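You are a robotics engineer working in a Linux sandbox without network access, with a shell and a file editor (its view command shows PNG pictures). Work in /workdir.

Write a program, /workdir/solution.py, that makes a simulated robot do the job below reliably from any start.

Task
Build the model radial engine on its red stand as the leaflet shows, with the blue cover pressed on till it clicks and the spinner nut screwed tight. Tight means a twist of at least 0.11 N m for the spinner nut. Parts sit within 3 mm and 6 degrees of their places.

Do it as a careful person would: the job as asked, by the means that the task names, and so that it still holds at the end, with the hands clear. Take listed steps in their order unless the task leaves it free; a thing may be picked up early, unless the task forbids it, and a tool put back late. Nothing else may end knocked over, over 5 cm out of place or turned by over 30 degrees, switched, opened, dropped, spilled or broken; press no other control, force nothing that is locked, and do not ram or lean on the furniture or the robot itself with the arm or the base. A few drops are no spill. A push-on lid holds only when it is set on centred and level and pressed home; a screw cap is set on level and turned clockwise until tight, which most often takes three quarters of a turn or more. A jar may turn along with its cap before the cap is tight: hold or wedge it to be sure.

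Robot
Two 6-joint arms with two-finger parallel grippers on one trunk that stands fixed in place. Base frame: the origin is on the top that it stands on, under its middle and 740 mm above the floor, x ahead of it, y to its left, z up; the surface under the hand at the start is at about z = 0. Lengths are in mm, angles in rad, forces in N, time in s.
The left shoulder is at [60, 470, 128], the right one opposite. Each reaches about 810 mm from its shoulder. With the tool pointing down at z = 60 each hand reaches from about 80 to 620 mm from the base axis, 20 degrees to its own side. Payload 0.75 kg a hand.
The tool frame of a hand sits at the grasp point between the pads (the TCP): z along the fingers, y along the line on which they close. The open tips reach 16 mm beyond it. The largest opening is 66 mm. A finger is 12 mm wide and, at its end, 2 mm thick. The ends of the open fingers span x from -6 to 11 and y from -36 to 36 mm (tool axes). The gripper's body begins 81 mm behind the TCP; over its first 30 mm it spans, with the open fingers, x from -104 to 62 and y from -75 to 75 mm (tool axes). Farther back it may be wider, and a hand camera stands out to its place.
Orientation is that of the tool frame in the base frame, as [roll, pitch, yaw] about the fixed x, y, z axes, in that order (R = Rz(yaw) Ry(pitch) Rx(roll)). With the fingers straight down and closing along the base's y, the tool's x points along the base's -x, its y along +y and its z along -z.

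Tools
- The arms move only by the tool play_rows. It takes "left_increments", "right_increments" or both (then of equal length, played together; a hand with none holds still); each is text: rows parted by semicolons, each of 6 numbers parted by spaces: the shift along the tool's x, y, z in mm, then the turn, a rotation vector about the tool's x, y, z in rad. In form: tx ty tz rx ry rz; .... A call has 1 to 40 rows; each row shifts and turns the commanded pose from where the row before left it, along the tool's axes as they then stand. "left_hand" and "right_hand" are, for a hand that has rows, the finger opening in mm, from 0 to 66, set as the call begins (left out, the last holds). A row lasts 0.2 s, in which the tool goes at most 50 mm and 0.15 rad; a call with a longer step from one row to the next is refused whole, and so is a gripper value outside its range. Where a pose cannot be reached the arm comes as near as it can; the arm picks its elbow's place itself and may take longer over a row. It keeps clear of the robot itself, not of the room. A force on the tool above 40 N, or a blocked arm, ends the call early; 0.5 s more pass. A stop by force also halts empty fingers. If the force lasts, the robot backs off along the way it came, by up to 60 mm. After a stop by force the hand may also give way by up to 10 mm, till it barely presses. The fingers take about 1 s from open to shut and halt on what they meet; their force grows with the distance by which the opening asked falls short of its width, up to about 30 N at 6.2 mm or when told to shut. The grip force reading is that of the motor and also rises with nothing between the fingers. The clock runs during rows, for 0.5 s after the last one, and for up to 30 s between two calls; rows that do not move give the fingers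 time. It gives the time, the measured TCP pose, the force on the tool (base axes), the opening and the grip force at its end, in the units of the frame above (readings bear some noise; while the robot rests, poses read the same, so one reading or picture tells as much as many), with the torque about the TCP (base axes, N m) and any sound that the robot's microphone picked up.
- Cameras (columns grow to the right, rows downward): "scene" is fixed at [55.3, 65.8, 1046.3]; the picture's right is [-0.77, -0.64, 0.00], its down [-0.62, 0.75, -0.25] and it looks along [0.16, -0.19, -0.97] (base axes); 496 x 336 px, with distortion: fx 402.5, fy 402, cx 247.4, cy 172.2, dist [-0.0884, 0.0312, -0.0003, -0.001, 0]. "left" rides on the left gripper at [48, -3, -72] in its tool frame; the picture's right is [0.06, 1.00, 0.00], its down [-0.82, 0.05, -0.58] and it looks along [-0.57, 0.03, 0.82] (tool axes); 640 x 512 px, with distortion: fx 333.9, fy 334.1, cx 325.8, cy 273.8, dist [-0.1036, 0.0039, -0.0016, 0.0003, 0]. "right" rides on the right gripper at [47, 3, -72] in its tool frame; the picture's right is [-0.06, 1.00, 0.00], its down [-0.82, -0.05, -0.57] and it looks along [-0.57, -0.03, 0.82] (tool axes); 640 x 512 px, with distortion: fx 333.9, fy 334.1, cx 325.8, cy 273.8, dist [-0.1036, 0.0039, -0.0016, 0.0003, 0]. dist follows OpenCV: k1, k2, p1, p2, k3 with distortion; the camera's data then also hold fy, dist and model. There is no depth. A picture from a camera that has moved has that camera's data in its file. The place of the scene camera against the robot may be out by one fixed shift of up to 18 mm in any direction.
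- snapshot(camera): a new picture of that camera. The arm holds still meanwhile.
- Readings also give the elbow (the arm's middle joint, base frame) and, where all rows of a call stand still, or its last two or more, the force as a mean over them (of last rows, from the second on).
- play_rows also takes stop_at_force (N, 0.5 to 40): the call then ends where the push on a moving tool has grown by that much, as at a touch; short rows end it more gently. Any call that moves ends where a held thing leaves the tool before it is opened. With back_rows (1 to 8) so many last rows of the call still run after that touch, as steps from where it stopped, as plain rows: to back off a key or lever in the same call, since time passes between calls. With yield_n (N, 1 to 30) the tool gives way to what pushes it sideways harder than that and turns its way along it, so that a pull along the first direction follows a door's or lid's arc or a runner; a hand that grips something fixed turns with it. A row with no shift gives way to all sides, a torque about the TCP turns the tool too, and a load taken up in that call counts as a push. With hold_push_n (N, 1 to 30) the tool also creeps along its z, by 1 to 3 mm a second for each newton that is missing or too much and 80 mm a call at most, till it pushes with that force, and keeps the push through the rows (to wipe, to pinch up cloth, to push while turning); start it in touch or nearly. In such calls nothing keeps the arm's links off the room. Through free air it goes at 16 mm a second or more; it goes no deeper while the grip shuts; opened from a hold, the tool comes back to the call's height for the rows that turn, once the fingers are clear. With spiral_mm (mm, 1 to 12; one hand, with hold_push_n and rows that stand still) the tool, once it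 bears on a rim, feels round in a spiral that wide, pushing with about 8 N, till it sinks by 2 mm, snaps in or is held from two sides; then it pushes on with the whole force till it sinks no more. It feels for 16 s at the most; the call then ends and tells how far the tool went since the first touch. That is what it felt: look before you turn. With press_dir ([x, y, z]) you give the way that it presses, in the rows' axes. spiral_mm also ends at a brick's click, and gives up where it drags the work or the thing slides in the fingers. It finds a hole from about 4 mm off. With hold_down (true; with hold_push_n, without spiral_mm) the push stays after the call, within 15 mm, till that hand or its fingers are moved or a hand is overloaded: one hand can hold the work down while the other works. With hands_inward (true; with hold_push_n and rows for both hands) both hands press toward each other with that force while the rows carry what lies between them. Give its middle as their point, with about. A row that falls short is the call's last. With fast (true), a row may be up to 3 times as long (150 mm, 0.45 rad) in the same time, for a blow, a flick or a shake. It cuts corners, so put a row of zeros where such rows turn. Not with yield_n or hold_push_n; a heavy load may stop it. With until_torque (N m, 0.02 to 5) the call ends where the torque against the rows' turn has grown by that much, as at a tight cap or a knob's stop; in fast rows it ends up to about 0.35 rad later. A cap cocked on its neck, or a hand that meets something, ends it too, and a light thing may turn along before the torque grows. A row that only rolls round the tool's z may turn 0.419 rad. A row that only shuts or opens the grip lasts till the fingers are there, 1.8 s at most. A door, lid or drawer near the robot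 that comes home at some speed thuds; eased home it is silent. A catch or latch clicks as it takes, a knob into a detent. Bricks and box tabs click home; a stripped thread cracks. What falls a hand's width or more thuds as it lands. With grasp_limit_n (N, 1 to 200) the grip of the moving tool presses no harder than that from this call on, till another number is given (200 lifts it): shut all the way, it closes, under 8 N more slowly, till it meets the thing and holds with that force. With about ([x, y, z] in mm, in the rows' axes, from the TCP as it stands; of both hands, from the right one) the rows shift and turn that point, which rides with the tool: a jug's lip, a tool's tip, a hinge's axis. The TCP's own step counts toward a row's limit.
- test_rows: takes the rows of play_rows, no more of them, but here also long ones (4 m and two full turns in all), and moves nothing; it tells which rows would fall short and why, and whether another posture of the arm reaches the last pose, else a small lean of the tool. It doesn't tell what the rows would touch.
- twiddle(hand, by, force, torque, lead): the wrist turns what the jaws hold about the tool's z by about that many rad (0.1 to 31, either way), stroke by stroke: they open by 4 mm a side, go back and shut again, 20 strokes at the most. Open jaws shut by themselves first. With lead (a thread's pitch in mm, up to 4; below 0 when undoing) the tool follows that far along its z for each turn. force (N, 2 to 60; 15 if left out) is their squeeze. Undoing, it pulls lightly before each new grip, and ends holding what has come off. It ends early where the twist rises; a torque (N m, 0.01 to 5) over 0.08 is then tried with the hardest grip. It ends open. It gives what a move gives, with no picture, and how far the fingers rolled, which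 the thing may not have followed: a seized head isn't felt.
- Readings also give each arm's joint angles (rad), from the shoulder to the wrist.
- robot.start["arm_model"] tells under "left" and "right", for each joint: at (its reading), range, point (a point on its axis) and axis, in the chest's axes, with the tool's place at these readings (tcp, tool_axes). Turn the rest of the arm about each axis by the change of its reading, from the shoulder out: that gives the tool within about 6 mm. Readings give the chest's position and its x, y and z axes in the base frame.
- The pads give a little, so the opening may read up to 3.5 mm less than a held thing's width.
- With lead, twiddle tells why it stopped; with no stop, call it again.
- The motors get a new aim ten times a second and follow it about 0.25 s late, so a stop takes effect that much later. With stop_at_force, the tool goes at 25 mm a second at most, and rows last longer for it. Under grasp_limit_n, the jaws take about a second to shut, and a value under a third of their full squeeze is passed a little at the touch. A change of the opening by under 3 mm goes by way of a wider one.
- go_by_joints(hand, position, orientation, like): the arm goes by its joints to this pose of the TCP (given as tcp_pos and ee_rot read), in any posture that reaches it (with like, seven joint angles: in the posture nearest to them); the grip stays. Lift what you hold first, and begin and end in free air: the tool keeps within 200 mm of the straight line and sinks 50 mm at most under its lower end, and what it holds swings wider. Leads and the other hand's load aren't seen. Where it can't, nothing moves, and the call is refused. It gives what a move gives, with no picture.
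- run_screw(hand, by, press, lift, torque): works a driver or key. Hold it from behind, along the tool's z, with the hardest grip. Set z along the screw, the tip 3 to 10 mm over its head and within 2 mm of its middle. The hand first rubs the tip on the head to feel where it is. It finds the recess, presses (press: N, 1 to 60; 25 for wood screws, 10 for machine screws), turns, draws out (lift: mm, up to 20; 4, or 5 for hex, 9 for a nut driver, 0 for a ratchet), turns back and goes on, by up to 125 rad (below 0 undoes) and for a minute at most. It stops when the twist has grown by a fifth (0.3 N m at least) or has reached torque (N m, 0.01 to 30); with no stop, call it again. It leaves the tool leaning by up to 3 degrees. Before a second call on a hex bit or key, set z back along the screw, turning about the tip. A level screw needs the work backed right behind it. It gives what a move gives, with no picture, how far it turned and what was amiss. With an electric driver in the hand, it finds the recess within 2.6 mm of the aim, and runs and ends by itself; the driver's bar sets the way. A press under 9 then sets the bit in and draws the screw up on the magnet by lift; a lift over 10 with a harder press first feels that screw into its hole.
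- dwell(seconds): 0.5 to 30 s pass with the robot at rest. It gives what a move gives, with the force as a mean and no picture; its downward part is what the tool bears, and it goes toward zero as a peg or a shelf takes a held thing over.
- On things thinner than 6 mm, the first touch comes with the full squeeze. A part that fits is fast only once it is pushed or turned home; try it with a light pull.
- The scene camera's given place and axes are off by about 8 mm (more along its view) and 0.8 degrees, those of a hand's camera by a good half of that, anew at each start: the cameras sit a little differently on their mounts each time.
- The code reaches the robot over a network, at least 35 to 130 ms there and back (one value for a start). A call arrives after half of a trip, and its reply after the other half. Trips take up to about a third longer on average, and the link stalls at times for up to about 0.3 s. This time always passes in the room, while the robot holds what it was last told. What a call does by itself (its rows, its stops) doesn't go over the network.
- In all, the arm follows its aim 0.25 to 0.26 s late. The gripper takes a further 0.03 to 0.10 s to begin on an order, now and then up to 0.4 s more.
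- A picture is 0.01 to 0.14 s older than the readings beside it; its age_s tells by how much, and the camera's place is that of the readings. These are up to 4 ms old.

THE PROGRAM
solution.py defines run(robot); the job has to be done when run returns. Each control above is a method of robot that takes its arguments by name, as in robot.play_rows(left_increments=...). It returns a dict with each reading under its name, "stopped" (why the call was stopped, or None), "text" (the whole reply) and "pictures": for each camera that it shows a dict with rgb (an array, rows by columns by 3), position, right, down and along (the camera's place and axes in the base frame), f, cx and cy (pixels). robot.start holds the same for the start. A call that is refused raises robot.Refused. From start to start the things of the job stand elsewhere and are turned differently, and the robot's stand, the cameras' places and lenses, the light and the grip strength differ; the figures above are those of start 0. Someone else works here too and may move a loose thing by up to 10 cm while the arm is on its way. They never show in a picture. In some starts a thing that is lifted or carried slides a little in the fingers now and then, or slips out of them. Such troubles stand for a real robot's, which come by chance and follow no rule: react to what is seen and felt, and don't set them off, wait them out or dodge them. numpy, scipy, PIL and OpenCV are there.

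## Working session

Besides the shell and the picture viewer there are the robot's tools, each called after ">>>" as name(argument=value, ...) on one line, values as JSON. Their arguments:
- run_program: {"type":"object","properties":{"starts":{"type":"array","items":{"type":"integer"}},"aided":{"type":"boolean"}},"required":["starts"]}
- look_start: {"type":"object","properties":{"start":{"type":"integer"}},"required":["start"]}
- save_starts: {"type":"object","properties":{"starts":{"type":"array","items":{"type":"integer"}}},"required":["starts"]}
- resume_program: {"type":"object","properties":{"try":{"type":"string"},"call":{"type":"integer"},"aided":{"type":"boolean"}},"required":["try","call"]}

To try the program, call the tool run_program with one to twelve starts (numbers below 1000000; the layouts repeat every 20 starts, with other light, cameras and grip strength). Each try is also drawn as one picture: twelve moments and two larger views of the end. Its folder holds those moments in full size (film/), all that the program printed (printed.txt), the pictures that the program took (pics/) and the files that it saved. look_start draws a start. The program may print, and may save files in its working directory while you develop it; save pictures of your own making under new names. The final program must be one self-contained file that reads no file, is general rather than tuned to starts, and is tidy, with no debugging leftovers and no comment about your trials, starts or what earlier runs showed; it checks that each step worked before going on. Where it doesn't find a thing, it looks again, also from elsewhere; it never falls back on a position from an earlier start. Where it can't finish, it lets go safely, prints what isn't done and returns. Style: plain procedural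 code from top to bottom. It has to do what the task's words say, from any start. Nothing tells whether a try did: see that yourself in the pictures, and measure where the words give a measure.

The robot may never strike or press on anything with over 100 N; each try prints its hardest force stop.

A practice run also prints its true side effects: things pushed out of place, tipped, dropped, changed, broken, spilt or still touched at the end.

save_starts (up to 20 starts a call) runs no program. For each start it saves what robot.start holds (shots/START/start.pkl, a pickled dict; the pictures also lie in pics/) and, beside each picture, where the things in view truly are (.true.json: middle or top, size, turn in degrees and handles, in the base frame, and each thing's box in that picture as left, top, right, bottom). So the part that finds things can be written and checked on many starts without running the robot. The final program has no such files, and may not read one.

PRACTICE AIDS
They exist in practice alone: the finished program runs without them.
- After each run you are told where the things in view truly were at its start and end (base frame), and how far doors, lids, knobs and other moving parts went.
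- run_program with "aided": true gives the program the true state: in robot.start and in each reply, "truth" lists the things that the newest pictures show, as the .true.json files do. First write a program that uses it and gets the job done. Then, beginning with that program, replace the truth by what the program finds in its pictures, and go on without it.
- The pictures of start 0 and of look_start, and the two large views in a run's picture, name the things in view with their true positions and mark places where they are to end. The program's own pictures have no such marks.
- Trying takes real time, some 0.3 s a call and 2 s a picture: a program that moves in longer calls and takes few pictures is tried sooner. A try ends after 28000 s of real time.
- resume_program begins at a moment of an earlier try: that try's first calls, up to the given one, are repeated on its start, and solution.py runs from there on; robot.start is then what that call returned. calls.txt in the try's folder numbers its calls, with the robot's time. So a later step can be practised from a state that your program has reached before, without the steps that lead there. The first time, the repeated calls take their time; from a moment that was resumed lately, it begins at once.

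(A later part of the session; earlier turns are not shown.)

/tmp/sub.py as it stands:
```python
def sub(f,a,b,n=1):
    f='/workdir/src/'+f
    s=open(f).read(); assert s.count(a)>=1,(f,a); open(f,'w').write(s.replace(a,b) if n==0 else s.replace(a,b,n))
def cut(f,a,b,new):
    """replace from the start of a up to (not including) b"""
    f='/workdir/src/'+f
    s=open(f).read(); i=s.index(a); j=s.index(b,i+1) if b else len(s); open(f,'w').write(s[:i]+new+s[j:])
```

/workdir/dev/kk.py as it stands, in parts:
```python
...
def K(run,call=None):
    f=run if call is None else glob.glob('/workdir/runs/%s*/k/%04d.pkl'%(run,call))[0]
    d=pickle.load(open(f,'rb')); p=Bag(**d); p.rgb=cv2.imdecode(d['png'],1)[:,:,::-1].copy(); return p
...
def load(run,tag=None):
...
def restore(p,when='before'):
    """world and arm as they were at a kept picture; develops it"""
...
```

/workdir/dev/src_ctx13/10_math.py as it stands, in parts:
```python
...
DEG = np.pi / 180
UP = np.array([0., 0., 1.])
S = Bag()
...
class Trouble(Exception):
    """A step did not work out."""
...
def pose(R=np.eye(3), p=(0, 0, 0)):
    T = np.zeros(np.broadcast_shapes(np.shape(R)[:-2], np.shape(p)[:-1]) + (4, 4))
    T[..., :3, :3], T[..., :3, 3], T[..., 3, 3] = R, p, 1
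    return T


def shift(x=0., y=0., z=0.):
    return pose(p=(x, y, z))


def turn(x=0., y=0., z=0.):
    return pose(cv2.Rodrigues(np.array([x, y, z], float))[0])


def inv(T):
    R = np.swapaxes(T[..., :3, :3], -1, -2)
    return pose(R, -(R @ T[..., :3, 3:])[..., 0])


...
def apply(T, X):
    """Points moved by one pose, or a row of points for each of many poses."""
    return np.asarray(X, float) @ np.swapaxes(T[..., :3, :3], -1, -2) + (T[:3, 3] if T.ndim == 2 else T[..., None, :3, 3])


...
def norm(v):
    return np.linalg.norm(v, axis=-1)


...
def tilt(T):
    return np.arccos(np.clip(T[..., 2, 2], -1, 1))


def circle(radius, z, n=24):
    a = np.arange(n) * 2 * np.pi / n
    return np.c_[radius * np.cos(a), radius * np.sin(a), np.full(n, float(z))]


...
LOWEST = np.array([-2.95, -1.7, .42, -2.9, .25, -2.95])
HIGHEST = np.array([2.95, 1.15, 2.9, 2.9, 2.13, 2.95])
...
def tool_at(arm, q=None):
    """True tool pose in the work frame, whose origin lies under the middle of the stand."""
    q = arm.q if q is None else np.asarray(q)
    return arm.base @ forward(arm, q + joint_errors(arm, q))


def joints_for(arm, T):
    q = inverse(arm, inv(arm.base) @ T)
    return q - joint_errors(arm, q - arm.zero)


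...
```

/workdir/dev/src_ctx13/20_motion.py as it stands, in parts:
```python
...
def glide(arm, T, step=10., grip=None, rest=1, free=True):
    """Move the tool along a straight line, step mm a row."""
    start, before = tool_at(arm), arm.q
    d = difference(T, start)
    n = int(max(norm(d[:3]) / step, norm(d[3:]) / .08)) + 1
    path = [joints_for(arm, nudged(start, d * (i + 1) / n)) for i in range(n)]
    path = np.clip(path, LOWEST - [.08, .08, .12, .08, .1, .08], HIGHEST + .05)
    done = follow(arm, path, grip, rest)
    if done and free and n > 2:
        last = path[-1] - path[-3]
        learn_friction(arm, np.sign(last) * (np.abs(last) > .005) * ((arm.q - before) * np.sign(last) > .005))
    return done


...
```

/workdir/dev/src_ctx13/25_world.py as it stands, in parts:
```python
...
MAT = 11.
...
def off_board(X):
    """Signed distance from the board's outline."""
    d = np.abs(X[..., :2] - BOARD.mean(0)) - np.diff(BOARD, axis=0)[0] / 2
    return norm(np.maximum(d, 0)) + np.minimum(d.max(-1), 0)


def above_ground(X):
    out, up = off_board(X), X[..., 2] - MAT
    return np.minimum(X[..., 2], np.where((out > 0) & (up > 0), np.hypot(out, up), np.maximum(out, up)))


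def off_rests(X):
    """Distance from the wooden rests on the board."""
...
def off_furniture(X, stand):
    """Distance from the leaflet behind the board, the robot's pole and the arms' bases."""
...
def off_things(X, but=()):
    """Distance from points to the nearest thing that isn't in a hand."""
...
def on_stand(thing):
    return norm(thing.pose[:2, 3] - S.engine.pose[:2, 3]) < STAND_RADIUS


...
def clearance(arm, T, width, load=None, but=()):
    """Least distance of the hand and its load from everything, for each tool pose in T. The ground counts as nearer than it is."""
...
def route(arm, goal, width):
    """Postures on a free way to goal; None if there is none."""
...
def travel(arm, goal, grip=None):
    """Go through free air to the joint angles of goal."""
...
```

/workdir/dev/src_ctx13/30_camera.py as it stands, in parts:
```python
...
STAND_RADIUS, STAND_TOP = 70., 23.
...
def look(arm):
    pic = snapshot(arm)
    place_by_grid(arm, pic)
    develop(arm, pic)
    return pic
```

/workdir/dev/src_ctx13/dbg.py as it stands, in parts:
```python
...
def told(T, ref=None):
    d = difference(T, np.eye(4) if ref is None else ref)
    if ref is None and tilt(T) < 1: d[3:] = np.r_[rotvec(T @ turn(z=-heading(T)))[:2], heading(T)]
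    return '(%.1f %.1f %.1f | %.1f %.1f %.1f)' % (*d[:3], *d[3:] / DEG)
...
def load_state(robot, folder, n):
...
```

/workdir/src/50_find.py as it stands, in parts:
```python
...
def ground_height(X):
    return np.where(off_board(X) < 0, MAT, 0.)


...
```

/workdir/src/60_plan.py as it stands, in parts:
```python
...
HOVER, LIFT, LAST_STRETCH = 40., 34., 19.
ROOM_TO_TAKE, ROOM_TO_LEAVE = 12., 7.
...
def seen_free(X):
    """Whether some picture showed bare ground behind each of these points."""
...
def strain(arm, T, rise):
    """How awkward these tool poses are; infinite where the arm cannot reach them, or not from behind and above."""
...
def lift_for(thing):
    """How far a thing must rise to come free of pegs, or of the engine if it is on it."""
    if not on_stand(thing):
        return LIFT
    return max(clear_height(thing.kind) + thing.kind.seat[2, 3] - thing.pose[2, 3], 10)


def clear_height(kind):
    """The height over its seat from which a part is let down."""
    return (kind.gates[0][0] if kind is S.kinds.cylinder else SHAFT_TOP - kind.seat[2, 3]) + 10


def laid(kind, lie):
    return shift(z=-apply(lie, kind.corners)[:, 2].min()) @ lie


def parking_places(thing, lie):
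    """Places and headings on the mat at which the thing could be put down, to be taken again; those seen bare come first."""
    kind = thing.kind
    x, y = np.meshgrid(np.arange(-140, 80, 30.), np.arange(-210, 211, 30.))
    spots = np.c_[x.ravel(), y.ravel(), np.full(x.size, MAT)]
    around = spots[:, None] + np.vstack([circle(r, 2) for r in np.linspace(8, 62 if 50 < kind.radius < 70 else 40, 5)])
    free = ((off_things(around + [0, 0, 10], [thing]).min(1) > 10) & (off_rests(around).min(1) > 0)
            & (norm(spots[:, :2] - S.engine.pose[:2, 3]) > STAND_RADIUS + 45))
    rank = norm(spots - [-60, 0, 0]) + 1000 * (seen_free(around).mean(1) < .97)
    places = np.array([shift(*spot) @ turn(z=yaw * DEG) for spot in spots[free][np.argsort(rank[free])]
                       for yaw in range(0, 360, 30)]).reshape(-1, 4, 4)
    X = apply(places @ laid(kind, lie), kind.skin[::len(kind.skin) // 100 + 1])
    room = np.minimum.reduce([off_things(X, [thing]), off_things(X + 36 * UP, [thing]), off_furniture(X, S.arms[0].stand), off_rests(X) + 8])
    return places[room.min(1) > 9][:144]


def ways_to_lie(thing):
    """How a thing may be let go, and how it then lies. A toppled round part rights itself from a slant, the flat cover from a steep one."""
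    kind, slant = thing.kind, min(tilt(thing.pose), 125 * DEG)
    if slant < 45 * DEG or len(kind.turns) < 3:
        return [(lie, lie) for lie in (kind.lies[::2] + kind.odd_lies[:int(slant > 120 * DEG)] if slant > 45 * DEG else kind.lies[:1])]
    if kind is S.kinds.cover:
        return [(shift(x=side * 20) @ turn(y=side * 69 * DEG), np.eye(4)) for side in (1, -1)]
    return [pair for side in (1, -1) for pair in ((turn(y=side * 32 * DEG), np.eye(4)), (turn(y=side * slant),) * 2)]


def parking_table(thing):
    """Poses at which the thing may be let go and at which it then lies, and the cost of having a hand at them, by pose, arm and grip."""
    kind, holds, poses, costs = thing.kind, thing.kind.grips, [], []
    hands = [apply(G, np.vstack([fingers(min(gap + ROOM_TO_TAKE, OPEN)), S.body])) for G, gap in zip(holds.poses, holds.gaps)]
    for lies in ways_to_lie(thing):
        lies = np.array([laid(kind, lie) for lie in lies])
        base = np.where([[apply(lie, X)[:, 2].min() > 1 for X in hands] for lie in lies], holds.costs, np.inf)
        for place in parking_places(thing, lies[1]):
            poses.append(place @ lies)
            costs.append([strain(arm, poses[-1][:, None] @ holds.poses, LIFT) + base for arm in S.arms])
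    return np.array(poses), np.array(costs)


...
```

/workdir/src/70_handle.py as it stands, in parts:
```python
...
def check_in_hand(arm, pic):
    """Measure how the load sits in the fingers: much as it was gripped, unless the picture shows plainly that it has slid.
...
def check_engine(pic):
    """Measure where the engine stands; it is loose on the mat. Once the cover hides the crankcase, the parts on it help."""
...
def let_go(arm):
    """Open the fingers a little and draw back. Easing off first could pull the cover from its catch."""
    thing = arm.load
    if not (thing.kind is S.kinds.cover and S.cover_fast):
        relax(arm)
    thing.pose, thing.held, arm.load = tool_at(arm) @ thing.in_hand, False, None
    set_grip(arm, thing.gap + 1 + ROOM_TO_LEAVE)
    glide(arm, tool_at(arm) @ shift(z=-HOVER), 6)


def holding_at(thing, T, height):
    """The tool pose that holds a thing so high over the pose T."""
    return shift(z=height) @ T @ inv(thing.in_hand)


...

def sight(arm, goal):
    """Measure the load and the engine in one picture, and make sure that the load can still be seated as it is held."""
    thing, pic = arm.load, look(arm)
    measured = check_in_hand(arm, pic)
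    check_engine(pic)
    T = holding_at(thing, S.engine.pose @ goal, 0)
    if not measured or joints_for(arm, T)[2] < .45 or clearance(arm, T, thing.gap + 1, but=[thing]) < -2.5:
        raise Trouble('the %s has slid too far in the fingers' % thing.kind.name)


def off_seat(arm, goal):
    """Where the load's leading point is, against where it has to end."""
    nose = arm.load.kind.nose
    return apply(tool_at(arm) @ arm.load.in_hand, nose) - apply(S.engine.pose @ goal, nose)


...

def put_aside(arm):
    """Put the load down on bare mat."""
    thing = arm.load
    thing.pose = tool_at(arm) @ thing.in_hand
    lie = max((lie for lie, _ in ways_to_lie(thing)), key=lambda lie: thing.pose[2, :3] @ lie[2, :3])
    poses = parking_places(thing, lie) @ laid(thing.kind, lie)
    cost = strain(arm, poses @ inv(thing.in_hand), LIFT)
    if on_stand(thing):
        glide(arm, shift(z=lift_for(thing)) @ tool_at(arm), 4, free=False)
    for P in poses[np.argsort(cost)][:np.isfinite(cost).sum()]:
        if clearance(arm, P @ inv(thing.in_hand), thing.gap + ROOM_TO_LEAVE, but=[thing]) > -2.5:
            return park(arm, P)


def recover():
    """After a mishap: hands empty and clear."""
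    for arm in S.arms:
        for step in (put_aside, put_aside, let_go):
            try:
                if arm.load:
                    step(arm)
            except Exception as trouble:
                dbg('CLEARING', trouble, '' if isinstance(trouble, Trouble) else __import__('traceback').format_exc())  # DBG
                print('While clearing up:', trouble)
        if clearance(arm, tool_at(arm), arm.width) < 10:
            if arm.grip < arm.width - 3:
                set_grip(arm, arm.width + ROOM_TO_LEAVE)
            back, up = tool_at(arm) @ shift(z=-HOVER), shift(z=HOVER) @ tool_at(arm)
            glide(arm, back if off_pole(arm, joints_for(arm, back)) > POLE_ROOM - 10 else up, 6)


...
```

```bash
cd /workdir; grep -v "in hand  \|engine (\|lined up\|by arm\|over gate\|at grip\|shut \|unsettled\|   gate" runs/040_start235/dbg.txt | cut -c1-200
```

```text
[275    0] RESUMED cylinder 5
[275    0] STATE exhaust cpu 3
[275    0] STATE cylinder 5 cpu 3
[275    0] MOVE left finned cylinder (-201.8 115.5 12.0 | -0.0 0.0 -109.3) seat 1.3 grip (-4.9 -1.9 10.8 | 10.0 -0.0 -0.0)
[278  466]    place finned cylinder (-197.0 116.1 12.0 | 0.3 0.1 -117.6) moved (4.8 0.6 -0.0 | 0.2 0.1 -8.2) 0.02 0.05 
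[278  466] TROUBLE the finned cylinder is not where it was 
[287  480]   spot finned cylinder [-235.65  200.18   23.09] 0.62 0.61 0.76 (-233.4 202.0 11.9 | -0.6 -0.1 -108.4)
[287  480] MOVE left finned cylinder (-233.4 202.0 12.0 | -0.0 -0.0 -108.4) seat 0.4 grip (-4.9 0.0 11.0 | 0.0 -0.0 0.0)
[290  491]    place finned cylinder (-233.7 202.2 12.4 | -0.2 -0.2 -108.5) moved (-0.2 0.2 0.4 | -0.2 -0.2 -0.1) 0.69 0.85 
[313  523]    STUCK [0.33 0.48 7.39]
[317  527]    STUCK [ 0.36 -0.06  6.6 ]
[321  532]    STUCK [ 0.49 -0.18  6.19]
[321  532]    down [ 0.49 -0.18  6.19]
[326  538]    ON finned cylinder (-0.1 -0.0 6.4 | 0.5 4.8 -0.2) 0.67 0.90 [0.63 0.64 0.64] 
[326  538]    ring False 0.21 0.48 (-3.8 15.9 0.3 | -4.5 3.1 -0.0)
[329  544]    ON finned cylinder (-0.2 -0.2 5.8 | 0.5 4.5 -0.2) 0.64 0.89 [0.61 0.39 0.6 ] 
[329  544] TROUBLE the finned cylinder is not on its seat 
[329  544] STATE cylinder 3 cpu 14
[329  544] STATE cylinder 4 cpu 14
[333  555]    place finned cylinder (34.1 -39.9 54.9 | 1.0 0.6 -52.6) moved (-0.0 1.5 -2.0 | -1.7 -1.1 -0.8) 0.10 0.15 
[333  555] TROUBLE the finned cylinder is not where it was 
[347  581]   spot finned cylinder [  60.76 -119.99   37.39] 0.67 0.56 0.79 (64.0 -113.2 24.6 | -101.2 -140.8 -8.8)
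[350  588]    place finned cylinder (-11.2 -52.3 63.6 | 4.5 -2.3 -103.0) moved (0.1 -0.1 -0.9 | 0.4 -0.8 0.0) 0.60 0.88 
[363  613]    place finned cylinder (-11.4 51.8 58.6 | -3.9 -0.5 102.7) moved (0.0 -0.3 0.8 | -1.6 0.5 -0.1) 0.63 0.95 
[383  644]    place finned cylinder (-48.6 119.4 22.7 | -0.3 -1.5 -29.7) moved (0.9 -0.3 -0.3 | -0.3 -1.5 0.4) 0.68 0.93 
[386  649]    place finned cylinder (33.7 41.7 57.8 | -2.8 2.0 51.4) moved (0.1 -0.1 1.0 | -0.4 -0.3 -0.1) 0.64 0.95 
[399  668]    in hand SLID (-0.3 0.2 0.4 | 4.3 -0.2 0.2) 0.52 0.86 [0.44 0.49] w 22.1 
[406  678]    place finned cylinder (70.0 120.7 22.5 | 1.8 0.7 118.9) moved (-0.2 0.4 -0.5 | 1.8 0.8 -0.9) 0.64 0.93 
[409  684]    place finned cylinder (53.8 0.0 59.8 | 2.3 3.1 0.1) moved (0.5 0.1 1.3 | 2.3 -0.3 -0.1) 0.62 0.93 
[422  704]    WIDE (0.6 -0.0 -0.2 | -0.0 -0.0 -0.1) (0.6 -0.1 -0.1 | -0.0 -0.0 -0.2) 0.38 0.38
[422  704]    ON exhaust ring (-3.6 15.9 0.2 | -10.8 -1.6 3.7) 0.63 0.82 [0.15 0.57] 
[422  704] STATE exhaust cpu 26
[422  704] MOVE left exhaust ring (-2.9 15.8 33.0 | -10.8 -1.6 3.6) seat 0.1 grip (3.1 -58.2 14.8 | 10.0 -0.0 -0.0)
[425  715]    place exhaust ring (-3.0 15.3 33.2 | -10.5 -1.7 -87.2) moved (-0.1 -0.1 0.1 | 0.4 -0.3 -0.8) 0.62 0.84 
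[431  723] TROUBLE the finned cylinder slipped out of the fingers 
[435  729]    reply play_rows None {'heard': 'thud'}
[436  731] MOVE left exhaust ring (-3.0 15.3 33.2 | -10.5 -1.7 -86.3) seat 0.1 grip (-3.1 -58.2 14.8 | 10.0 0.0 180.0)
[440  743]    place exhaust ring (-3.1 15.9 32.7 | -10.7 -2.2 -100.9) moved (-0.1 -0.2 -0.5 | -0.2 -0.3 1.0) 0.52 0.72 
[449  758]    in hand SLID (-1.9 3.3 6.8 | -8.9 -2.9 -0.7) 0.69 0.88 [0.19 0.65] w 8.1 
[462  780]    down [ 0.76 -0.53  1.34]
[467  785]    ON exhaust ring (-0.2 0.4 -0.8 | -0.0 -0.4 1.2) 0.59 0.78 [0.52] 
[467  785] STATE cylinder 0 cpu 38
[470  790]    ON finned cylinder (0.4 0.4 0.8 | -3.0 -3.5 3.3) 0.25 0.47 [0.17 0.14] 
[470  790]    ring True 0.55 0.55 (0.2 -0.5 -1.1 | 0.4 0.0 -0.1)
[479  804]   spot finned cylinder [106.35 -22.82  23.09] 0.61 0.55 0.85 (111.8 -23.9 19.0 | -63.0 -146.1 -12.8)
[479  804] MOVE left finned cylinder (-48.6 119.4 23.0 | -0.0 -0.0 -29.7) seat 0.3 grip (-4.9 0.0 11.0 | 0.0 -0.0 0.0)
[482  811]    place finned cylinder (-49.0 119.6 23.1 | -0.2 0.1 -29.8) moved (-0.4 0.2 0.1 | -0.2 0.1 -0.1) 0.65 0.86 
[501  839]    down [-0.42  0.14  1.41]
[506  845]    ON finned cylinder (-0.2 -0.3 0.2 | 0.9 3.4 -0.1) 0.63 0.90 [0.59 0.59] 
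[506  845]    ring True 0.44 0.44 (-0.2 -0.7 0.5 | -0.0 -0.1 -0.1)
[506  845] STATE cylinder 1 cpu 46
[506  845] MOVE left finned cylinder (70.0 120.6 23.0 | -0.0 0.0 118.9) seat 0.1 grip (-3.4 0.0 10.5 | 0.0 8.0 0.0)
[509  852]    place finned cylinder (70.4 120.4 23.2 | 0.3 -0.6 119.2) moved (0.4 -0.3 0.2 | 0.3 -0.6 0.3) 0.65 0.93 
[531  882]    down [ 0.08 -0.37  0.94]
[536  888]    ON finned cylinder (0.1 -0.2 0.9 | 0.3 2.7 -0.2) 0.66 0.93 [0.63 0.64] 
[536  888]    ring True 0.45 0.45 (0.2 -0.1 0.1 | 0.4 0.4 -0.1)
[536  888] STATE cylinder 6 cpu 50
[536  888] MOVE right finned cylinder (-120.5 -457.7 251.9 | 9.3 -5.7 20.3) seat 1.5 grip (-3.4 -1.8 10.3 | 9.9 8.1 1.4)
[540  896]    place finned cylinder (-117.6 -457.9 252.0 | 12.0 -6.6 21.2) moved (2.9 -0.1 0.1 | 2.6 -1.0 1.2) 0.05 0.04 
[540  896] TROUBLE the finned cylinder is not where it was 
[546  904]   spot finned cylinder [-189.24 -445.99   23.09] 0.68 0.65 0.79 (-188.7 -444.9 11.5 | -0.2 -0.2 4.2)
[546  904] MOVE right finned cylinder (-188.7 -444.9 12.0 | -0.0 0.0 4.2) seat 1.4 grip (-0.7 -1.5 8.7 | 8.9 24.3 4.4)
[549  910]    place finned cylinder (-187.7 -444.9 12.0 | -0.1 -0.0 4.1) moved (1.1 -0.0 -0.0 | -0.1 -0.0 -0.1) 0.65 0.82 
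[574  944]    down [-0.16 -0.11  1.09]
[579  950]    ON finned cylinder (-0.2 0.1 -1.1 | 0.0 2.7 -0.2) 0.64 0.91 [0.61 0.57] 
[579  950]    ring True 0.51 0.51 (-0.3 0.6 -1.4 | -0.2 -0.7 -0.1)
[579  950] STATE cylinder 2 cpu 55
[579  950] MOVE left finned cylinder (-180.2 296.8 18.1 | -16.1 -6.2 111.7) seat 2.5 grip (-8.1 0.0 11.4 | 0.0 -16.0 0.0)
[583  962]    place finned cylinder (-180.2 297.7 18.4 | -16.0 -6.0 112.4) moved (-0.1 0.8 0.3 | 0.0 0.4 0.6) 0.65 0.74 
[590  972]    in hand SLIDSLID (11.6 0.1 7.9 | -14.1 53.3 9.8) 0.45 0.85 [0.05 0.08 0.42] w 21.8 
[591  978]    reply play_rows None {'left hand out of reach, approached as far as the arm can': 'row 16 (row 16: joint 5 at its end (1 is at the shoulder); short by 10.0 mm and 0.052 rad)'}
[593  980]    reply play_rows None {'left hand out of reach, approached as far as the arm can': 'row 1 (row 1: joint 5 at its end (1 is at the shoulder); short by 13.0 mm and 0.07 rad)'}
[595  982]    reply play_rows None {'left hand out of reach, approached as far as the arm can': 'row 1 (row 1: joint 5 at its end (1 is at the shoulder); short by 16.0 mm and 0.087 rad)'}
[595  982] TROUBLE the left arm was stopped on its way 
[597  984]    reply play_rows None {'heard': 'thud'}
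[598  986] MOVE left finned cylinder (-20.1 182.5 227.9 | -22.0 2.9 90.7) seat 0.7 grip (-6.5 0.0 11.3 | 0.0 -8.0 0.0)
[602  992]    place finned cylinder (-19.9 172.9 227.8 | -20.4 3.2 99.3) moved (0.3 -9.5 -0.1 | 2.0 3.2 7.4) 0.15 0.08 
[602  992] TROUBLE the finned cylinder is not where it was 
[611 1005]   spot finned cylinder [-30.65 100.18  37.39] 0.73 0.61 0.80 (-28.8 102.9 22.9 | 0.3 0.1 91.3)
[611 1005] MOVE left finned cylinder (-28.7 102.9 23.0 | 0.0 0.0 91.3) seat 0.1 grip (-3.4 0.0 10.5 | 0.0 8.0 0.0)
[614 1014]    place finned cylinder (-28.7 103.8 22.4 | 3.2 -0.4 91.0) moved (0.0 0.9 -0.6 | 3.2 -0.4 -0.3) 0.62 0.93 
[636 1042]    down [ 0.04 -0.1   0.72]
[641 1048]    ON finned cylinder (-0.2 -0.2 1.3 | -0.3 3.2 -0.1) 0.65 0.94 [0.63 0.63] 
[641 1048]    ring True 0.40 0.40 (-0.4 1.3 0.4 | 0.5 0.9 -0.0)
[641 1048] STATE cylinder 5 cpu 67
[641 1048] MOVE right finned cylinder (64.0 -112.9 27.0 | 105.1 146.2 0.0) park (-80.0 90.0 23.2 | -87.8 23.5 -23.5) 11.0 grip (0.0 -10.3 -12.7 | 97.5 97.5 -45.5)
[645 1060]    place finned cylinder (62.3 -113.4 25.3 | -111.3 -137.6 -3.0) moved (-1.6 -0.5 -1.7 | 3.3 1.3 -6.5) 0.47 0.57 
[656 1086]    in hand SLID (-1.8 2.6 2.1 | -6.0 -1.3 -0.7) 0.53 0.90 [0.33 0.5 ] w 51.8 
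[664 1096]    place finned cylinder (-78.5 90.3 23.3 | -89.2 23.2 -25.0) moved (0.6 -0.3 0.1 | -1.7 -0.7 -0.3) 0.60 0.84 
[664 1096] MOVE left finned cylinder (-78.5 90.3 23.2 | -87.7 24.0 -24.0) park (-50.0 120.0 23.0 | 0.0 0.0 -60.0) 5.1 grip (0.0 -12.7 10.3 | 40.0 -0.0 -90.0)
[668 1112]    place finned cylinder (-78.7 90.3 23.4 | -85.2 22.2 -24.7) moved (-0.2 0.0 0.2 | 2.0 -2.2 0.5) 0.51 0.73 
[687 1143]    place finned cylinder (-49.9 120.4 22.9 | 0.7 -0.3 -60.1) moved (-0.1 0.3 -0.1 | 0.7 -0.3 -0.4) 0.60 0.82 
[687 1143] MOVE left finned cylinder (-49.9 120.3 23.0 | 0.0 -0.0 -60.1) seat 0.5 grip (-4.9 -1.9 10.8 | 10.0 -0.0 -0.0)
[690 1149]    place finned cylinder (-50.0 120.3 23.0 | -0.3 -0.1 -60.4) moved (-0.0 -0.0 0.0 | -0.3 -0.1 -0.3) 0.64 0.85 
[715 1183]    down [0.23 0.65 1.7 ]
[720 1188]    ON finned cylinder (-0.2 0.1 0.5 | -1.0 3.2 0.2) 0.61 0.78 [0.54 0.52] 
[720 1188]    ring True 0.46 0.46 (-0.2 0.1 -0.4 | 0.3 -0.2 0.0)
[720 1188] STATE cylinder 3 cpu 78
[720 1188] MOVE left finned cylinder (-134.0 295.6 18.1 | -87.9 -35.9 59.7) park (-80.0 90.0 23.2 | -52.4 -90.7 90.7) 7.8 grip (0.0 -16.0 -3.1 | 69.3 69.3 -69.3)
[723 1195]    place finned cylinder (-128.3 297.5 18.6 | -86.0 -47.8 67.4) moved (5.7 1.9 0.5 | 0.6 -1.8 12.5) 0.55 0.84 
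[743 1223]    place finned cylinder (-79.7 89.3 22.0 | -47.4 -92.7 88.4) moved (0.4 0.1 -1.2 | 4.0 2.2 1.2) 0.56 0.88 
[743 1223] MOVE left finned cylinder (-79.7 89.3 23.2 | -51.5 -91.7 91.7) park (70.0 120.0 23.0 | 0.0 0.0 180.0) 4.4 grip (0.0 -12.7 10.3 | 40.0 -0.0 -90.0)
[746 1229]    place finned cylinder (-79.4 89.3 23.0 | -52.2 -86.8 90.7) moved (0.2 -0.0 -0.2 | -1.1 2.4 -3.6) 0.56 0.78 
[763 1260]    place finned cylinder (68.9 119.1 23.1 | 0.2 -0.5 -179.5) moved (-0.3 0.1 0.1 | 0.2 -0.5 0.8) 0.62 0.84 
[763 1260] MOVE left finned cylinder (68.9 119.1 23.0 | 0.0 -0.0 -179.5) seat 0.2 grip (-4.9 0.0 11.0 | 0.0 -0.0 0.0)
[767 1273]    place finned cylinder (69.0 119.0 23.1 | 0.2 0.6 -179.8) moved (0.1 -0.1 0.1 | 0.2 0.6 -0.3) 0.71 0.90 
[796 1308]    down [0.47 0.06 1.21]
[801 1313]    ON finned cylinder (-0.6 -0.1 1.0 | -0.8 3.7 -0.2) 0.68 0.92 [0.65 0.5 ] 
[801 1313]    ring True 0.34 0.34 (-0.1 -0.4 0.6 | 0.0 0.2 -0.0)
[801 1313] STATE cylinder 4 cpu 90
[801 1313] TROUBLE no hand can take the finned cylinder as it lies 
[807 1322]   spot finned cylinder [108.35 -22.82  23.09] 0.68 0.58 0.85 (112.2 -24.0 19.1 | -63.6 -146.5 -11.4)
[807 1322] TROUBLE no hand can take the finned cylinder as it lies 
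[813 1330]   spot finned cylinder [110.35 -22.82  23.09] 0.64 0.56 0.83 (112.2 -23.9 19.0 | -63.9 -146.2 -11.9)
[813 1330] TROUBLE no hand can take the finned cylinder as it lies 
[819 1337]   spot finned cylinder [110.35 -22.82  23.09] 0.65 0.55 0.84 (112.3 -23.8 19.5 | -63.9 -146.2 -11.7)
[819 1337] TROUBLE no hand can take the finned cylinder as it lies 
[825 1345]   spot finned cylinder [106.35 -24.82  23.09] 0.59 0.56 0.82 (112.2 -23.7 18.7 | -63.1 -146.0 -12.9)
[825 1345] TROUBLE no hand can take the finned cylinder as it lies 
[831 1354]   spot finned cylinder [110.35 -26.82  23.09] 0.59 0.57 0.81 (112.2 -23.8 18.6 | -63.3 -145.6 -13.1)
[831 1354] TROUBLE no hand can take the finned cylinder as it lies 
[837 1362]   spot finned cylinder [112.35 -24.82  23.09] 0.59 0.57 0.81 (112.3 -24.2 18.4 | -63.2 -146.3 -12.1)
[837 1362] TROUBLE no hand can take the finned cylinder as it lies 
[843 1370]   spot finned cylinder [108.35 -24.82  23.09] 0.67 0.56 0.84 (112.3 -24.1 18.4 | -64.2 -146.5 -13.1)
[843 1370] TROUBLE no hand can take the finned cylinder as it lies 
[843 1370] GIVEN UP no hand can take the finned cylinder as it lies
[845 1379] END cpu 107
```

View /workdir/runs/040_start235/film.png

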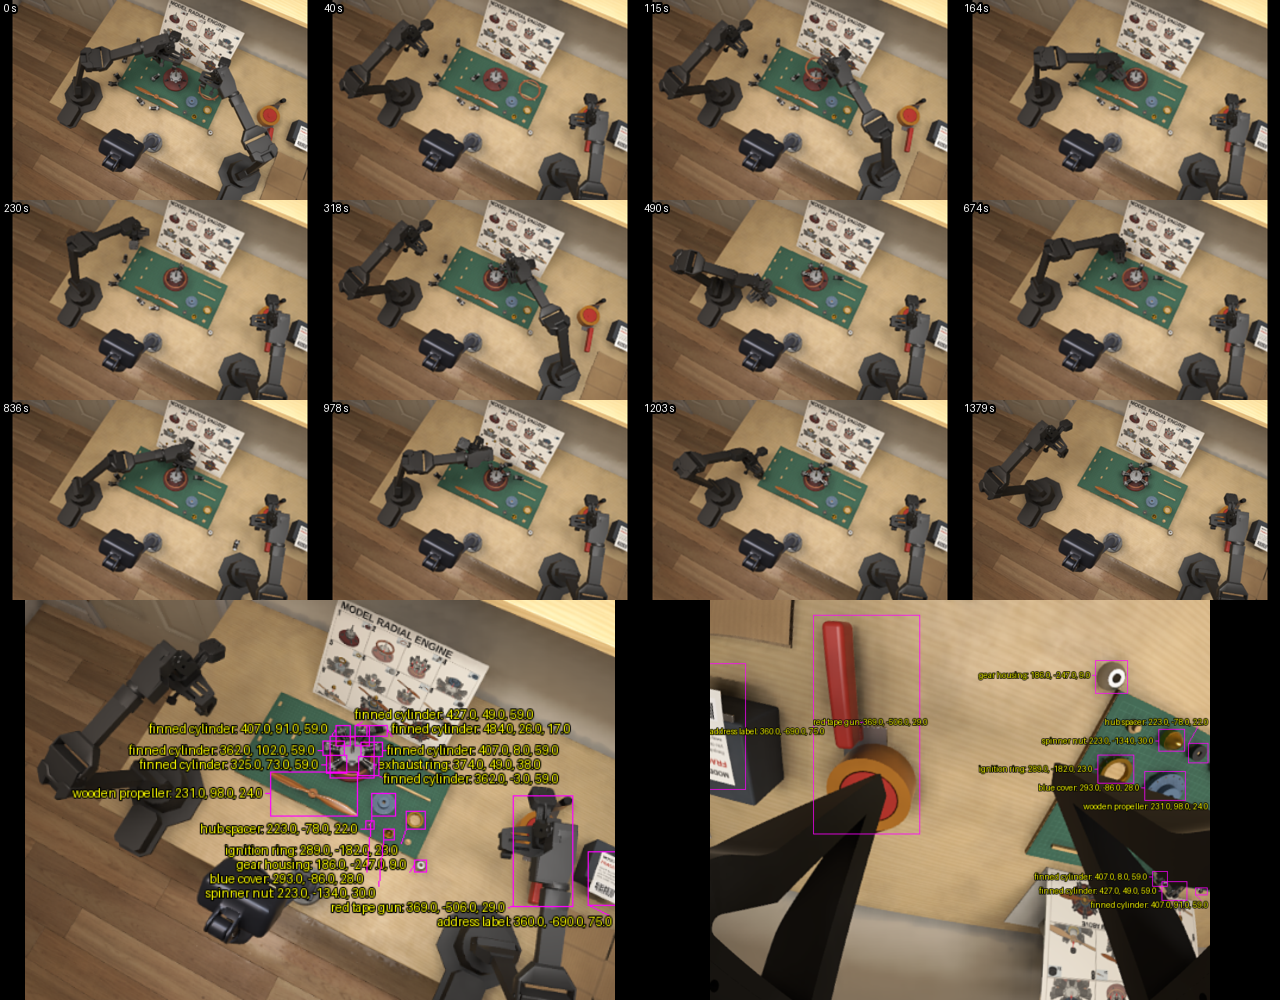

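```bash
cd /workdir; grep -n "in hand" runs/040_start235/dbg.txt | sed -n '6,14p' | cut -c1-150; cat /tmp/pl.py | head -30
```

```text
45:[358  599]    in hand  (0.3 -0.1 -0.8 | 2.9 0.7 0.4) 0.54 0.84 [0.5 0.5] w 21.9 
50:[372  625]    in hand  (0.2 0.1 -0.6 | -0.3 -0.5 0.4) 0.56 0.90 [0.54 0.54] w 22.2 
51:[376  634]    in hand  (-0.4 0.1 -0.0 | 0.7 -1.7 0.9) 0.54 0.84 [0.5 0.5] w 22.2 
57:[395  661]    in hand  (0.1 0.2 -0.3 | -0.5 0.1 -0.5) 0.55 0.92 [0.53 0.53] w 22.2 
58:[399  668]    in hand SLID (-0.3 0.2 0.4 | 4.3 -0.2 0.2) 0.52 0.86 [0.44 0.49] w 22.1 
64:[418  696]    in hand  (-0.0 0.2 0.1 | -0.4 -0.1 0.1) 0.51 0.91 [0.48 0.49] w 21.9 
81:[449  758]    in hand SLID (-1.9 3.3 6.8 | -8.9 -2.9 -0.7) 0.69 0.88 [0.19 0.65] w 8.1 
82:[452  763]    in hand  (-0.0 0.1 0.2 | -0.1 0.2 0.0) 0.73 0.90 [0.69 0.69] w 8.1 
84:[455  771]    in hand  (-0.1 0.3 0.0 | -0.4 -0.0 -0.3) 0.61 0.78 [0.54 0.54] w 8.1 
exec(open('/workdir/dev/kk.py').read())
import time
exec(open('/workdir/src/dbg.py').read().split("_call = call")[0].split("def load_state")[1].join(["_D=Bag();_pk=pickle\ndef load_state",""]))
def show(m): return '%s %s -> %s %.1f grip %s aside %.1f'%(m.arm.name,told(m.thing.pose),'park '+told(m.goal) if m.parking else 'seat',m.cost,told(m.grip@turn(y=np.pi)),m.aside)
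def go(name,T=None):
    th=S.parts[name][0]; th.parked=0
    if T is not None: th.pose=T
    for i in range(5):
        t0=time.time(); m=plan([th],th.kind.seat); print('  ',show(m),'t%.1f'%(time.time()-t0))
        if not m.parking: break
        th.pose=levelled(th.kind,rested(th.kind,m.goal))[0]; th.parked+=1
if __name__=='__main__':
  load_state(None,'/workdir/runs/025_start119',392); go('propeller')
  load_state(None,'/workdir/runs/025_start119',45); go('exhaust')
  load_state(None,'/workdir/runs/025_start117',45); go('exhaust')
  n=max(int(f[-8:-4]) for f in glob.glob('/workdir/runs/025_start110/st/0*')); load_state(None,'/workdir/runs/025_start110',n)
  for yaw in range(0,360,60):
    print(yaw); go('nut',rested(S.kinds.nut,shift(20,-200,30)@turn(z=yaw*DEG)@turn(y=120*DEG)))
```

```bash
cd /workdir; cat > /tmp/pa.py <<'E'
exec(open('/tmp/pl.py').read().split("if __name__")[0])
def at(run,c,st):
    load_state(None,'/workdir/runs/'+st[0],st[1]); arms=S.arms
    p=K(run,c); arm=restore(p,'after'); 
    full_arm=[a for a in arms if a.name==arm.name][0]
    full_arm.q,full_arm.width,full_arm.load,full_arm.drift=arm.q,arm.width,arm.load,arm.drift; S.arms=arms
    return full_arm
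E
cat > /tmp/g.py <<'E'
exec(open('/tmp/pa.py').read())
for c in (358,418,590):
    arm=at('040_start235',c,('039_start235',275)); thing=arm.load
    thing.pose = tool_at(arm) @ thing.in_hand
    print(c,arm.name,'pose',told(thing.pose),'grip',told(inv(thing.in_hand)@turn(y=np.pi)))
    lie = max((lie for lie, _ in ways_to_lie(thing)), key=lambda lie: thing.pose[2, :3] @ lie[2, :3])
    poses = parking_places(thing, lie) @ laid(thing.kind, lie)
    cost = strain(arm, poses @ inv(thing.in_hand), LIFT)
    cl=clearance(arm,poses@inv(thing.in_hand),thing.gap+ROOM_TO_LEAVE,but=[thing])
    print(' n',len(poses),'reach',np.isfinite(cost).sum(),'clear',(cl>-2.5).sum(),cl.max(),'both',(np.isfinite(cost)&(cl>-2.5)).sum(),np.unique(poses[:,:2,3].round(),axis=0).tolist())
E
./py /tmp/g.py
```

```text
358 right pose (-10.5 -51.8 84.9 | 5.7 0.6 -103.0) grip (-4.4 1.4 13.0 | -6.1 7.9 -1.0)
 n 60 reach 0 clear 53 4.819776443867468 both 0 [[-80.0, 90.0], [-50.0, 120.0], [-20.0, 120.0], [40.0, 120.0], [70.0, 120.0]]
418 left pose (53.8 -0.1 84.3 | -1.5 -5.1 1.2) grip (-4.4 1.4 13.0 | -6.1 7.9 -1.0)Traceback (most recent call last):
  File "/tmp/g.py", line 10, in <module>
    print(' n',len(poses),'reach',np.isfinite(cost).sum(),'clear',(cl>-2.5).sum(),cl.max(),'both',(np.isfinite(cost)&(cl>-2.5)).sum(),np.unique(poses[:,:2,3].round(),axis=0).tolist())
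                                                                                  ~~~~~~^^
    return umr_maximum(a, axis, None, out, keepdims, initial, where)
ValueError: zero-size array to reduction operation maximum which has no identity
```

```bash
cd /workdir; cat src/10_math.py; sed -n '/^def look/,$p' src/30_camera.py
```

```text
"""Build the model radial engine on its red stand, in the leaflet's order.

The arms' readings are some millimetres and degrees out, so each arm is first calibrated on the grid of the cutting mat.
The parts are found by fitting their shapes to the hand cameras' pictures. Each is taken, measured in the fingers, lined up
over its seat and let down, and a picture checks that it sits. Last, the nut is screwed tight and the propeller is lined up.
Lengths are in mm. The work frame has the base frame's axes and its origin on the table under the middle of the stand.
"""
import re
from itertools import product
from types import SimpleNamespace as Bag

import cv2
import numpy as np
from scipy.ndimage import map_coordinates
from scipy.optimize import least_squares
from scipy.spatial import ConvexHull
from scipy.spatial.transform import Rotation

DEG = np.pi / 180
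UP = np.array([0., 0., 1.])
S = Bag()
RANDOM = np.random.default_rng(0)


class Trouble(Exception):
    """A step did not work out."""


class Refusal(Trouble):
    """The robot did not take a call."""


# ---------------------------------------------------------------- poses (4 x 4, mm)

def pose(R=np.eye(3), p=(0, 0, 0)):
    T = np.zeros(np.broadcast_shapes(np.shape(R)[:-2], np.shape(p)[:-1]) + (4, 4))
    T[..., :3, :3], T[..., :3, 3], T[..., 3, 3] = R, p, 1
    return T


def shift(x=0., y=0., z=0.):
    return pose(p=(x, y, z))


def turn(x=0., y=0., z=0.):
    return pose(cv2.Rodrigues(np.array([x, y, z], float))[0])


def inv(T):
    R = np.swapaxes(T[..., :3, :3], -1, -2)
    return pose(R, -(R @ T[..., :3, 3:])[..., 0])


def rotvec(R):
    return Rotation.from_matrix(R[..., :3, :3]).as_rotvec()


def apply(T, X):
    """Points moved by one pose, or a row of points for each of many poses."""
    return np.asarray(X, float) @ np.swapaxes(T[..., :3, :3], -1, -2) + (T[:3, 3] if T.ndim == 2 else T[..., None, :3, 3])


def nudged(T, d):
    """T shifted by d[:3] and turned about its own origin by d[3:], both in outer axes."""
    return pose(Rotation.from_rotvec(d[..., 3:]).as_matrix() @ T[..., :3, :3], T[..., :3, 3] + d[..., :3])


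def difference(A, B):
    """The d with nudged(B, d) = A."""
    return np.concatenate([(A - B)[..., :3, 3], rotvec(A @ inv(B))], -1)


def norm(v):
    return np.linalg.norm(v, axis=-1)


def unit(v):
    return v / np.maximum(norm(v), 1e-9)[..., None]


def wrap(a, period=2 * np.pi):
    return (a + period / 2) % period - period / 2


def heading(T):
    return np.arctan2(T[..., 1, 0], T[..., 0, 0])


def tilt(T):
    return np.arccos(np.clip(T[..., 2, 2], -1, 1))


def circle(radius, z, n=24):
    a = np.arange(n) * 2 * np.pi / n
    return np.c_[radius * np.cos(a), radius * np.sin(a), np.full(n, float(z))]


def upright(yaw=0., lean=0.):
    """Tool pointing down with its camera looking towards yaw; lean > 0 makes the view steeper."""
    return turn(z=yaw) @ turn(y=np.pi + lean)


# ---------------------------------------------------------------- arm kinematics

SHOULDER = np.array([60., 470., 128.])
UPPER, CRANK, FOREARM, TOOL = 300., 59.5, 300., 199.75
LOWEST = np.array([-2.95, -1.7, .42, -2.9, .25, -2.95])
HIGHEST = np.array([2.95, 1.15, 2.9, 2.9, 2.13, 2.95])


def hinge(angle, i, j):
    R = np.zeros(np.shape(angle) + (3, 3)) + np.eye(3)
    R[..., i, i] = R[..., j, j] = np.cos(angle)
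    R[..., j, i], R[..., i, j] = np.sin(angle), -np.sin(angle)
    return R


def forward(arm, q):
    """Tool pose in the base frame for one set of joint angles or for many."""
    q = np.moveaxis(np.asarray(q, float), -1, 0)
    R = hinge(q[0], 0, 1) @ hinge(q[1], 2, 0)
    p = arm.shoulder + R @ [CRANK, 0, UPPER]
    R = R @ hinge(q[2], 2, 0)
    p = p + R[..., 2] * FOREARM
    R = R @ hinge(q[3], 0, 1) @ hinge(q[4], 2, 0) @ hinge(q[5], 0, 1)
    return pose(R, p + R[..., 2] * TOOL)


def inverse(arm, T):
    """Joint angles for tool poses in the base frame; a stretched arm where they are too far."""
    x, y, z = np.moveaxis(T[..., :3, 3] - T[..., :3, 2] * TOOL - arm.shoulder, -1, 0)
    upper, crank = np.hypot(UPPER, CRANK), np.arctan2(CRANK, UPPER)
    bend = np.arccos(np.clip((x * x + y * y + z * z - upper ** 2 - FOREARM ** 2) / (2 * upper * FOREARM), -1, 1))
    waist, elbow = np.arctan2(y, x), bend + crank
    lift = np.arctan2(np.hypot(x, y), z) - crank - np.arctan2(FOREARM * np.sin(bend), upper + FOREARM * np.cos(bend))
    M = np.swapaxes(hinge(waist, 0, 1) @ hinge(lift + elbow, 2, 0), -1, -2) @ T[..., :3, :3]
    return np.stack([waist, lift, elbow, np.arctan2(M[..., 1, 2], M[..., 0, 2]),
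                     np.arccos(np.clip(M[..., 2, 2], -1, 1)), np.arctan2(M[..., 2, 1], -M[..., 2, 0])], -1)


def stretch(q):
    """Horizontal distance from shoulder to wrist, in metres."""
    q = np.asarray(q)
    return (UPPER * np.sin(q[..., 1]) + CRANK * np.cos(q[..., 1])
            + FOREARM * np.sin(q[..., 1] + q[..., 2])) / 1000


def joint_errors(arm, q):
    """What the true joint angles have beyond their readings."""
    return arm.zero + arm.drift + np.multiply.outer(stretch(q) - .45, [0, arm.flex, 0, 0, 0, 0])


def tool_at(arm, q=None):
    """True tool pose in the work frame, whose origin lies under the middle of the stand."""
    q = arm.q if q is None else np.asarray(q)
    return arm.base @ forward(arm, q + joint_errors(arm, q))


def joints_for(arm, T):
    q = inverse(arm, inv(arm.base) @ T)
    return q - joint_errors(arm, q - arm.zero)


def in_range(q):
    return np.all((q >= LOWEST) & (q <= HIGHEST), -1)
def look(arm):
    pic = snapshot(arm)
    place_by_grid(arm, pic)
    develop(arm, pic)
    return pic
```

```bash
cd /workdir; cat > /tmp/e.py <<'E'
exec(open('/tmp/sub.py').read())
cut('60_plan.py','def parking_places','def ways_to_lie','''def parking_places(thing, lie):
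    """Places and headings at which the thing could be put down, to be taken again: on the mat, where those seen bare
    come first, and then on bare table."""
    kind, stand = thing.kind, S.arms[0].stand
    x, y = np.meshgrid(np.arange(-230, 80, 30.), np.arange(-360, 361, 30.))
    spots = np.c_[x.ravel(), y.ravel(), np.zeros(x.size)]
    spots[:, 2] = ground_height(spots)
    around = spots[:, None] + np.vstack([circle(r, 2) for r in np.linspace(8, 62 if 50 < kind.radius < 70 else 40, 5)])
    on_mat, bare = off_board(spots) < -30, seen_free(around).mean(1) >= .97
    free = ((on_mat | bare & (off_board(around).min(1) > 0)) & (off_things(around + 10 * UP, [thing]).min(1) > 10)
            & (off_rests(around).min(1) > 0) & (norm(spots[:, :2] - S.engine.pose[:2, 3]) > STAND_RADIUS + 45))
    rank = norm(spots[:, :2] - [-60, 0]) + 1000 * ~bare + 2000 * ~on_mat
    places = np.array([shift(*spot) @ turn(z=yaw * DEG) for spot in spots[free][np.argsort(rank[free])][:90]
                       for yaw in range(0, 360, 30)]).reshape(-1, 4, 4)
    X = apply(places @ laid(kind, lie), kind.skin[::len(kind.skin) // 100 + 1])
    room = np.minimum.reduce([off_things(X, [thing]), off_things(X + 36 * UP, [thing]), off_furniture(X, stand),
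                              off_rests(X) + 8, above_ground(X) + 10])
    return places[room.min(1) > 9]


''')
sub('60_plan.py','''        for place in parking_places(thing, lies[1]):
            poses.append(place @ lies)
            costs.append([strain(arm, poses[-1][:, None] @ holds.poses, LIFT) + base for arm in S.arms])''','''        for place in parking_places(thing, lies[1])[:144]:
            poses.append(place @ lies)
            costs.append([strain(arm, poses[-1][:, None] @ holds.poses, LIFT) + base + (place[2, 3] < MAT) for arm in S.arms])''')
cut('70_handle.py','def put_aside','def recover','''def put_aside(arm):
    """Put the load down on bare ground: flat if the hand can do that as it holds it, else on an edge."""
    thing = arm.load
    thing.pose = tool_at(arm) @ thing.in_hand
    lie = max((lie for lie, _ in ways_to_lie(thing)), key=lambda lie: thing.pose[2, :3] @ lie[2, :3])
    places, slant = parking_places(thing, lie), lie[:3, :3] @ np.cross(thing.pose[2, :3], lie[2, :3])
    if on_stand(thing):
        glide(arm, shift(z=lift_for(thing)) @ tool_at(arm), 4, free=False)
    for share in (0, .35, .7, 1):
        poses = places @ laid(thing.kind, turn(*slant * share) @ lie)
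        T = poses @ inv(thing.in_hand)
        cost = strain(arm, T, LIFT) + np.arange(len(T)) / 200
        cost[clearance(arm, T, thing.gap + ROOM_TO_LEAVE, but=[thing]) < -2.5] = np.inf
        for P in poses[np.argsort(cost)][:min(np.isfinite(cost).sum(), 8)]:
            if route(arm, joints_for(arm, holding_at(thing, P, LIFT)), arm.width):
                return park(arm, P)
    raise Trouble('there is no place to put the %s down' % thing.kind.name)


''')
cut('70_handle.py','def sight','def off_seat','''def check_hold(arm, goal, measured):
    """Make sure that the load can still be seated as it is held."""
    thing = arm.load
    T = holding_at(thing, S.engine.pose @ goal, 0)
    q = joints_for(arm, np.array([T, shift(z=clear_height(thing.kind)) @ T]))
    reached = q[0, 2] > .45 and np.all((q > LOW_STOP) & (q < HIGH_STOP))
    if not (measured and reached) or clearance(arm, T, thing.gap + 1, but=[thing]) < -2.5:
        raise Trouble('the %s has slid too far in the fingers' % thing.kind.name)


def sight(arm, goal):
    """Measure the load and the engine in one picture."""
    pic = look(arm)
    measured = check_in_hand(arm, pic)
    check_engine(pic)
    check_hold(arm, goal, measured)


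''')
sub('70_handle.py','''    thing = arm.load
    travel(arm, joints_for(arm, holding_at(thing, S.engine.pose @ goal, clear_height(thing.kind))))''','''    thing = arm.load
    check_hold(arm, goal)
    travel(arm, joints_for(arm, holding_at(thing, S.engine.pose @ goal, clear_height(thing.kind))))''')
sub('70_handle.py','def check_hold(arm, goal, measured):','def check_hold(arm, goal, measured=True):')
sub('10_math.py','''HIGHEST = np.array([2.95, 1.15, 2.9, 2.9, 2.13, 2.95])
''','''HIGHEST = np.array([2.95, 1.15, 2.9, 2.9, 2.13, 2.95])
LOW_STOP, HIGH_STOP = LOWEST - [.08, .08, .12, .08, .1, .08], HIGHEST + .05
''')
sub('20_motion.py','np.clip(path, LOWEST - [.08, .08, .12, .08, .1, .08], HIGHEST + .05)','np.clip(path, LOW_STOP, HIGH_STOP)')
E
python3 /tmp/e.py; cat > /tmp/g.py <<'E'
exec(open('/tmp/pa.py').read())
def glide(*a,**k): pass
def park(arm,P): print('   park',told(P),'tool tilt %.0f'%(180-tilt(P@inv(arm.load.in_hand))/DEG))
for run,c,st in (('040_start235',358,275),('040_start235',418,275),('040_start235',590,275),('039_start235',212,194),('039_start235',231,194)):
    arm=at(run,c,('039_start235',st)); thing=arm.load
    if run.startswith('039'):
        p=K(run,c); arms=S.arms; a=restore(p); check_in_hand(a,p); S.arms=arms
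    t=time.time(); print(run,c)
    try: put_aside(arm)
    except Trouble as e: print('   ',e)
    print('   %.1f s'%(time.time()-t))
E
./py /tmp/g.py
```

```text
040_start235 358
   park (-230.0 0.0 12.0 | 0.0 0.0 0.0) tool tilt 10
   1.5 s
040_start235 418
   park (-230.0 0.0 12.0 | 0.0 0.0 0.0) tool tilt 10
   1.4 s
040_start235 590
   park (-80.0 90.0 30.2 | -15.1 11.8 60.5) tool tilt 52
   3.4 s
   in hand SLIDSLID (1.0 -0.2 16.3 | 11.4 57.1 -3.3) 0.58 0.92 [0.1  0.16 0.55] w 21.8 
039_start235 212
   park (-80.0 90.0 23.0 | 0.0 0.0 60.0) tool tilt 51
   1.7 s
   in hand SLIDSLID (-1.3 -0.0 14.3 | 13.6 50.7 -3.6) 0.56 0.88 [0.1  0.25 0.53] w 21.8 
039_start235 231
   park (-80.0 90.0 23.0 | 0.0 0.0 60.0) tool tilt 46
   1.6 s
```

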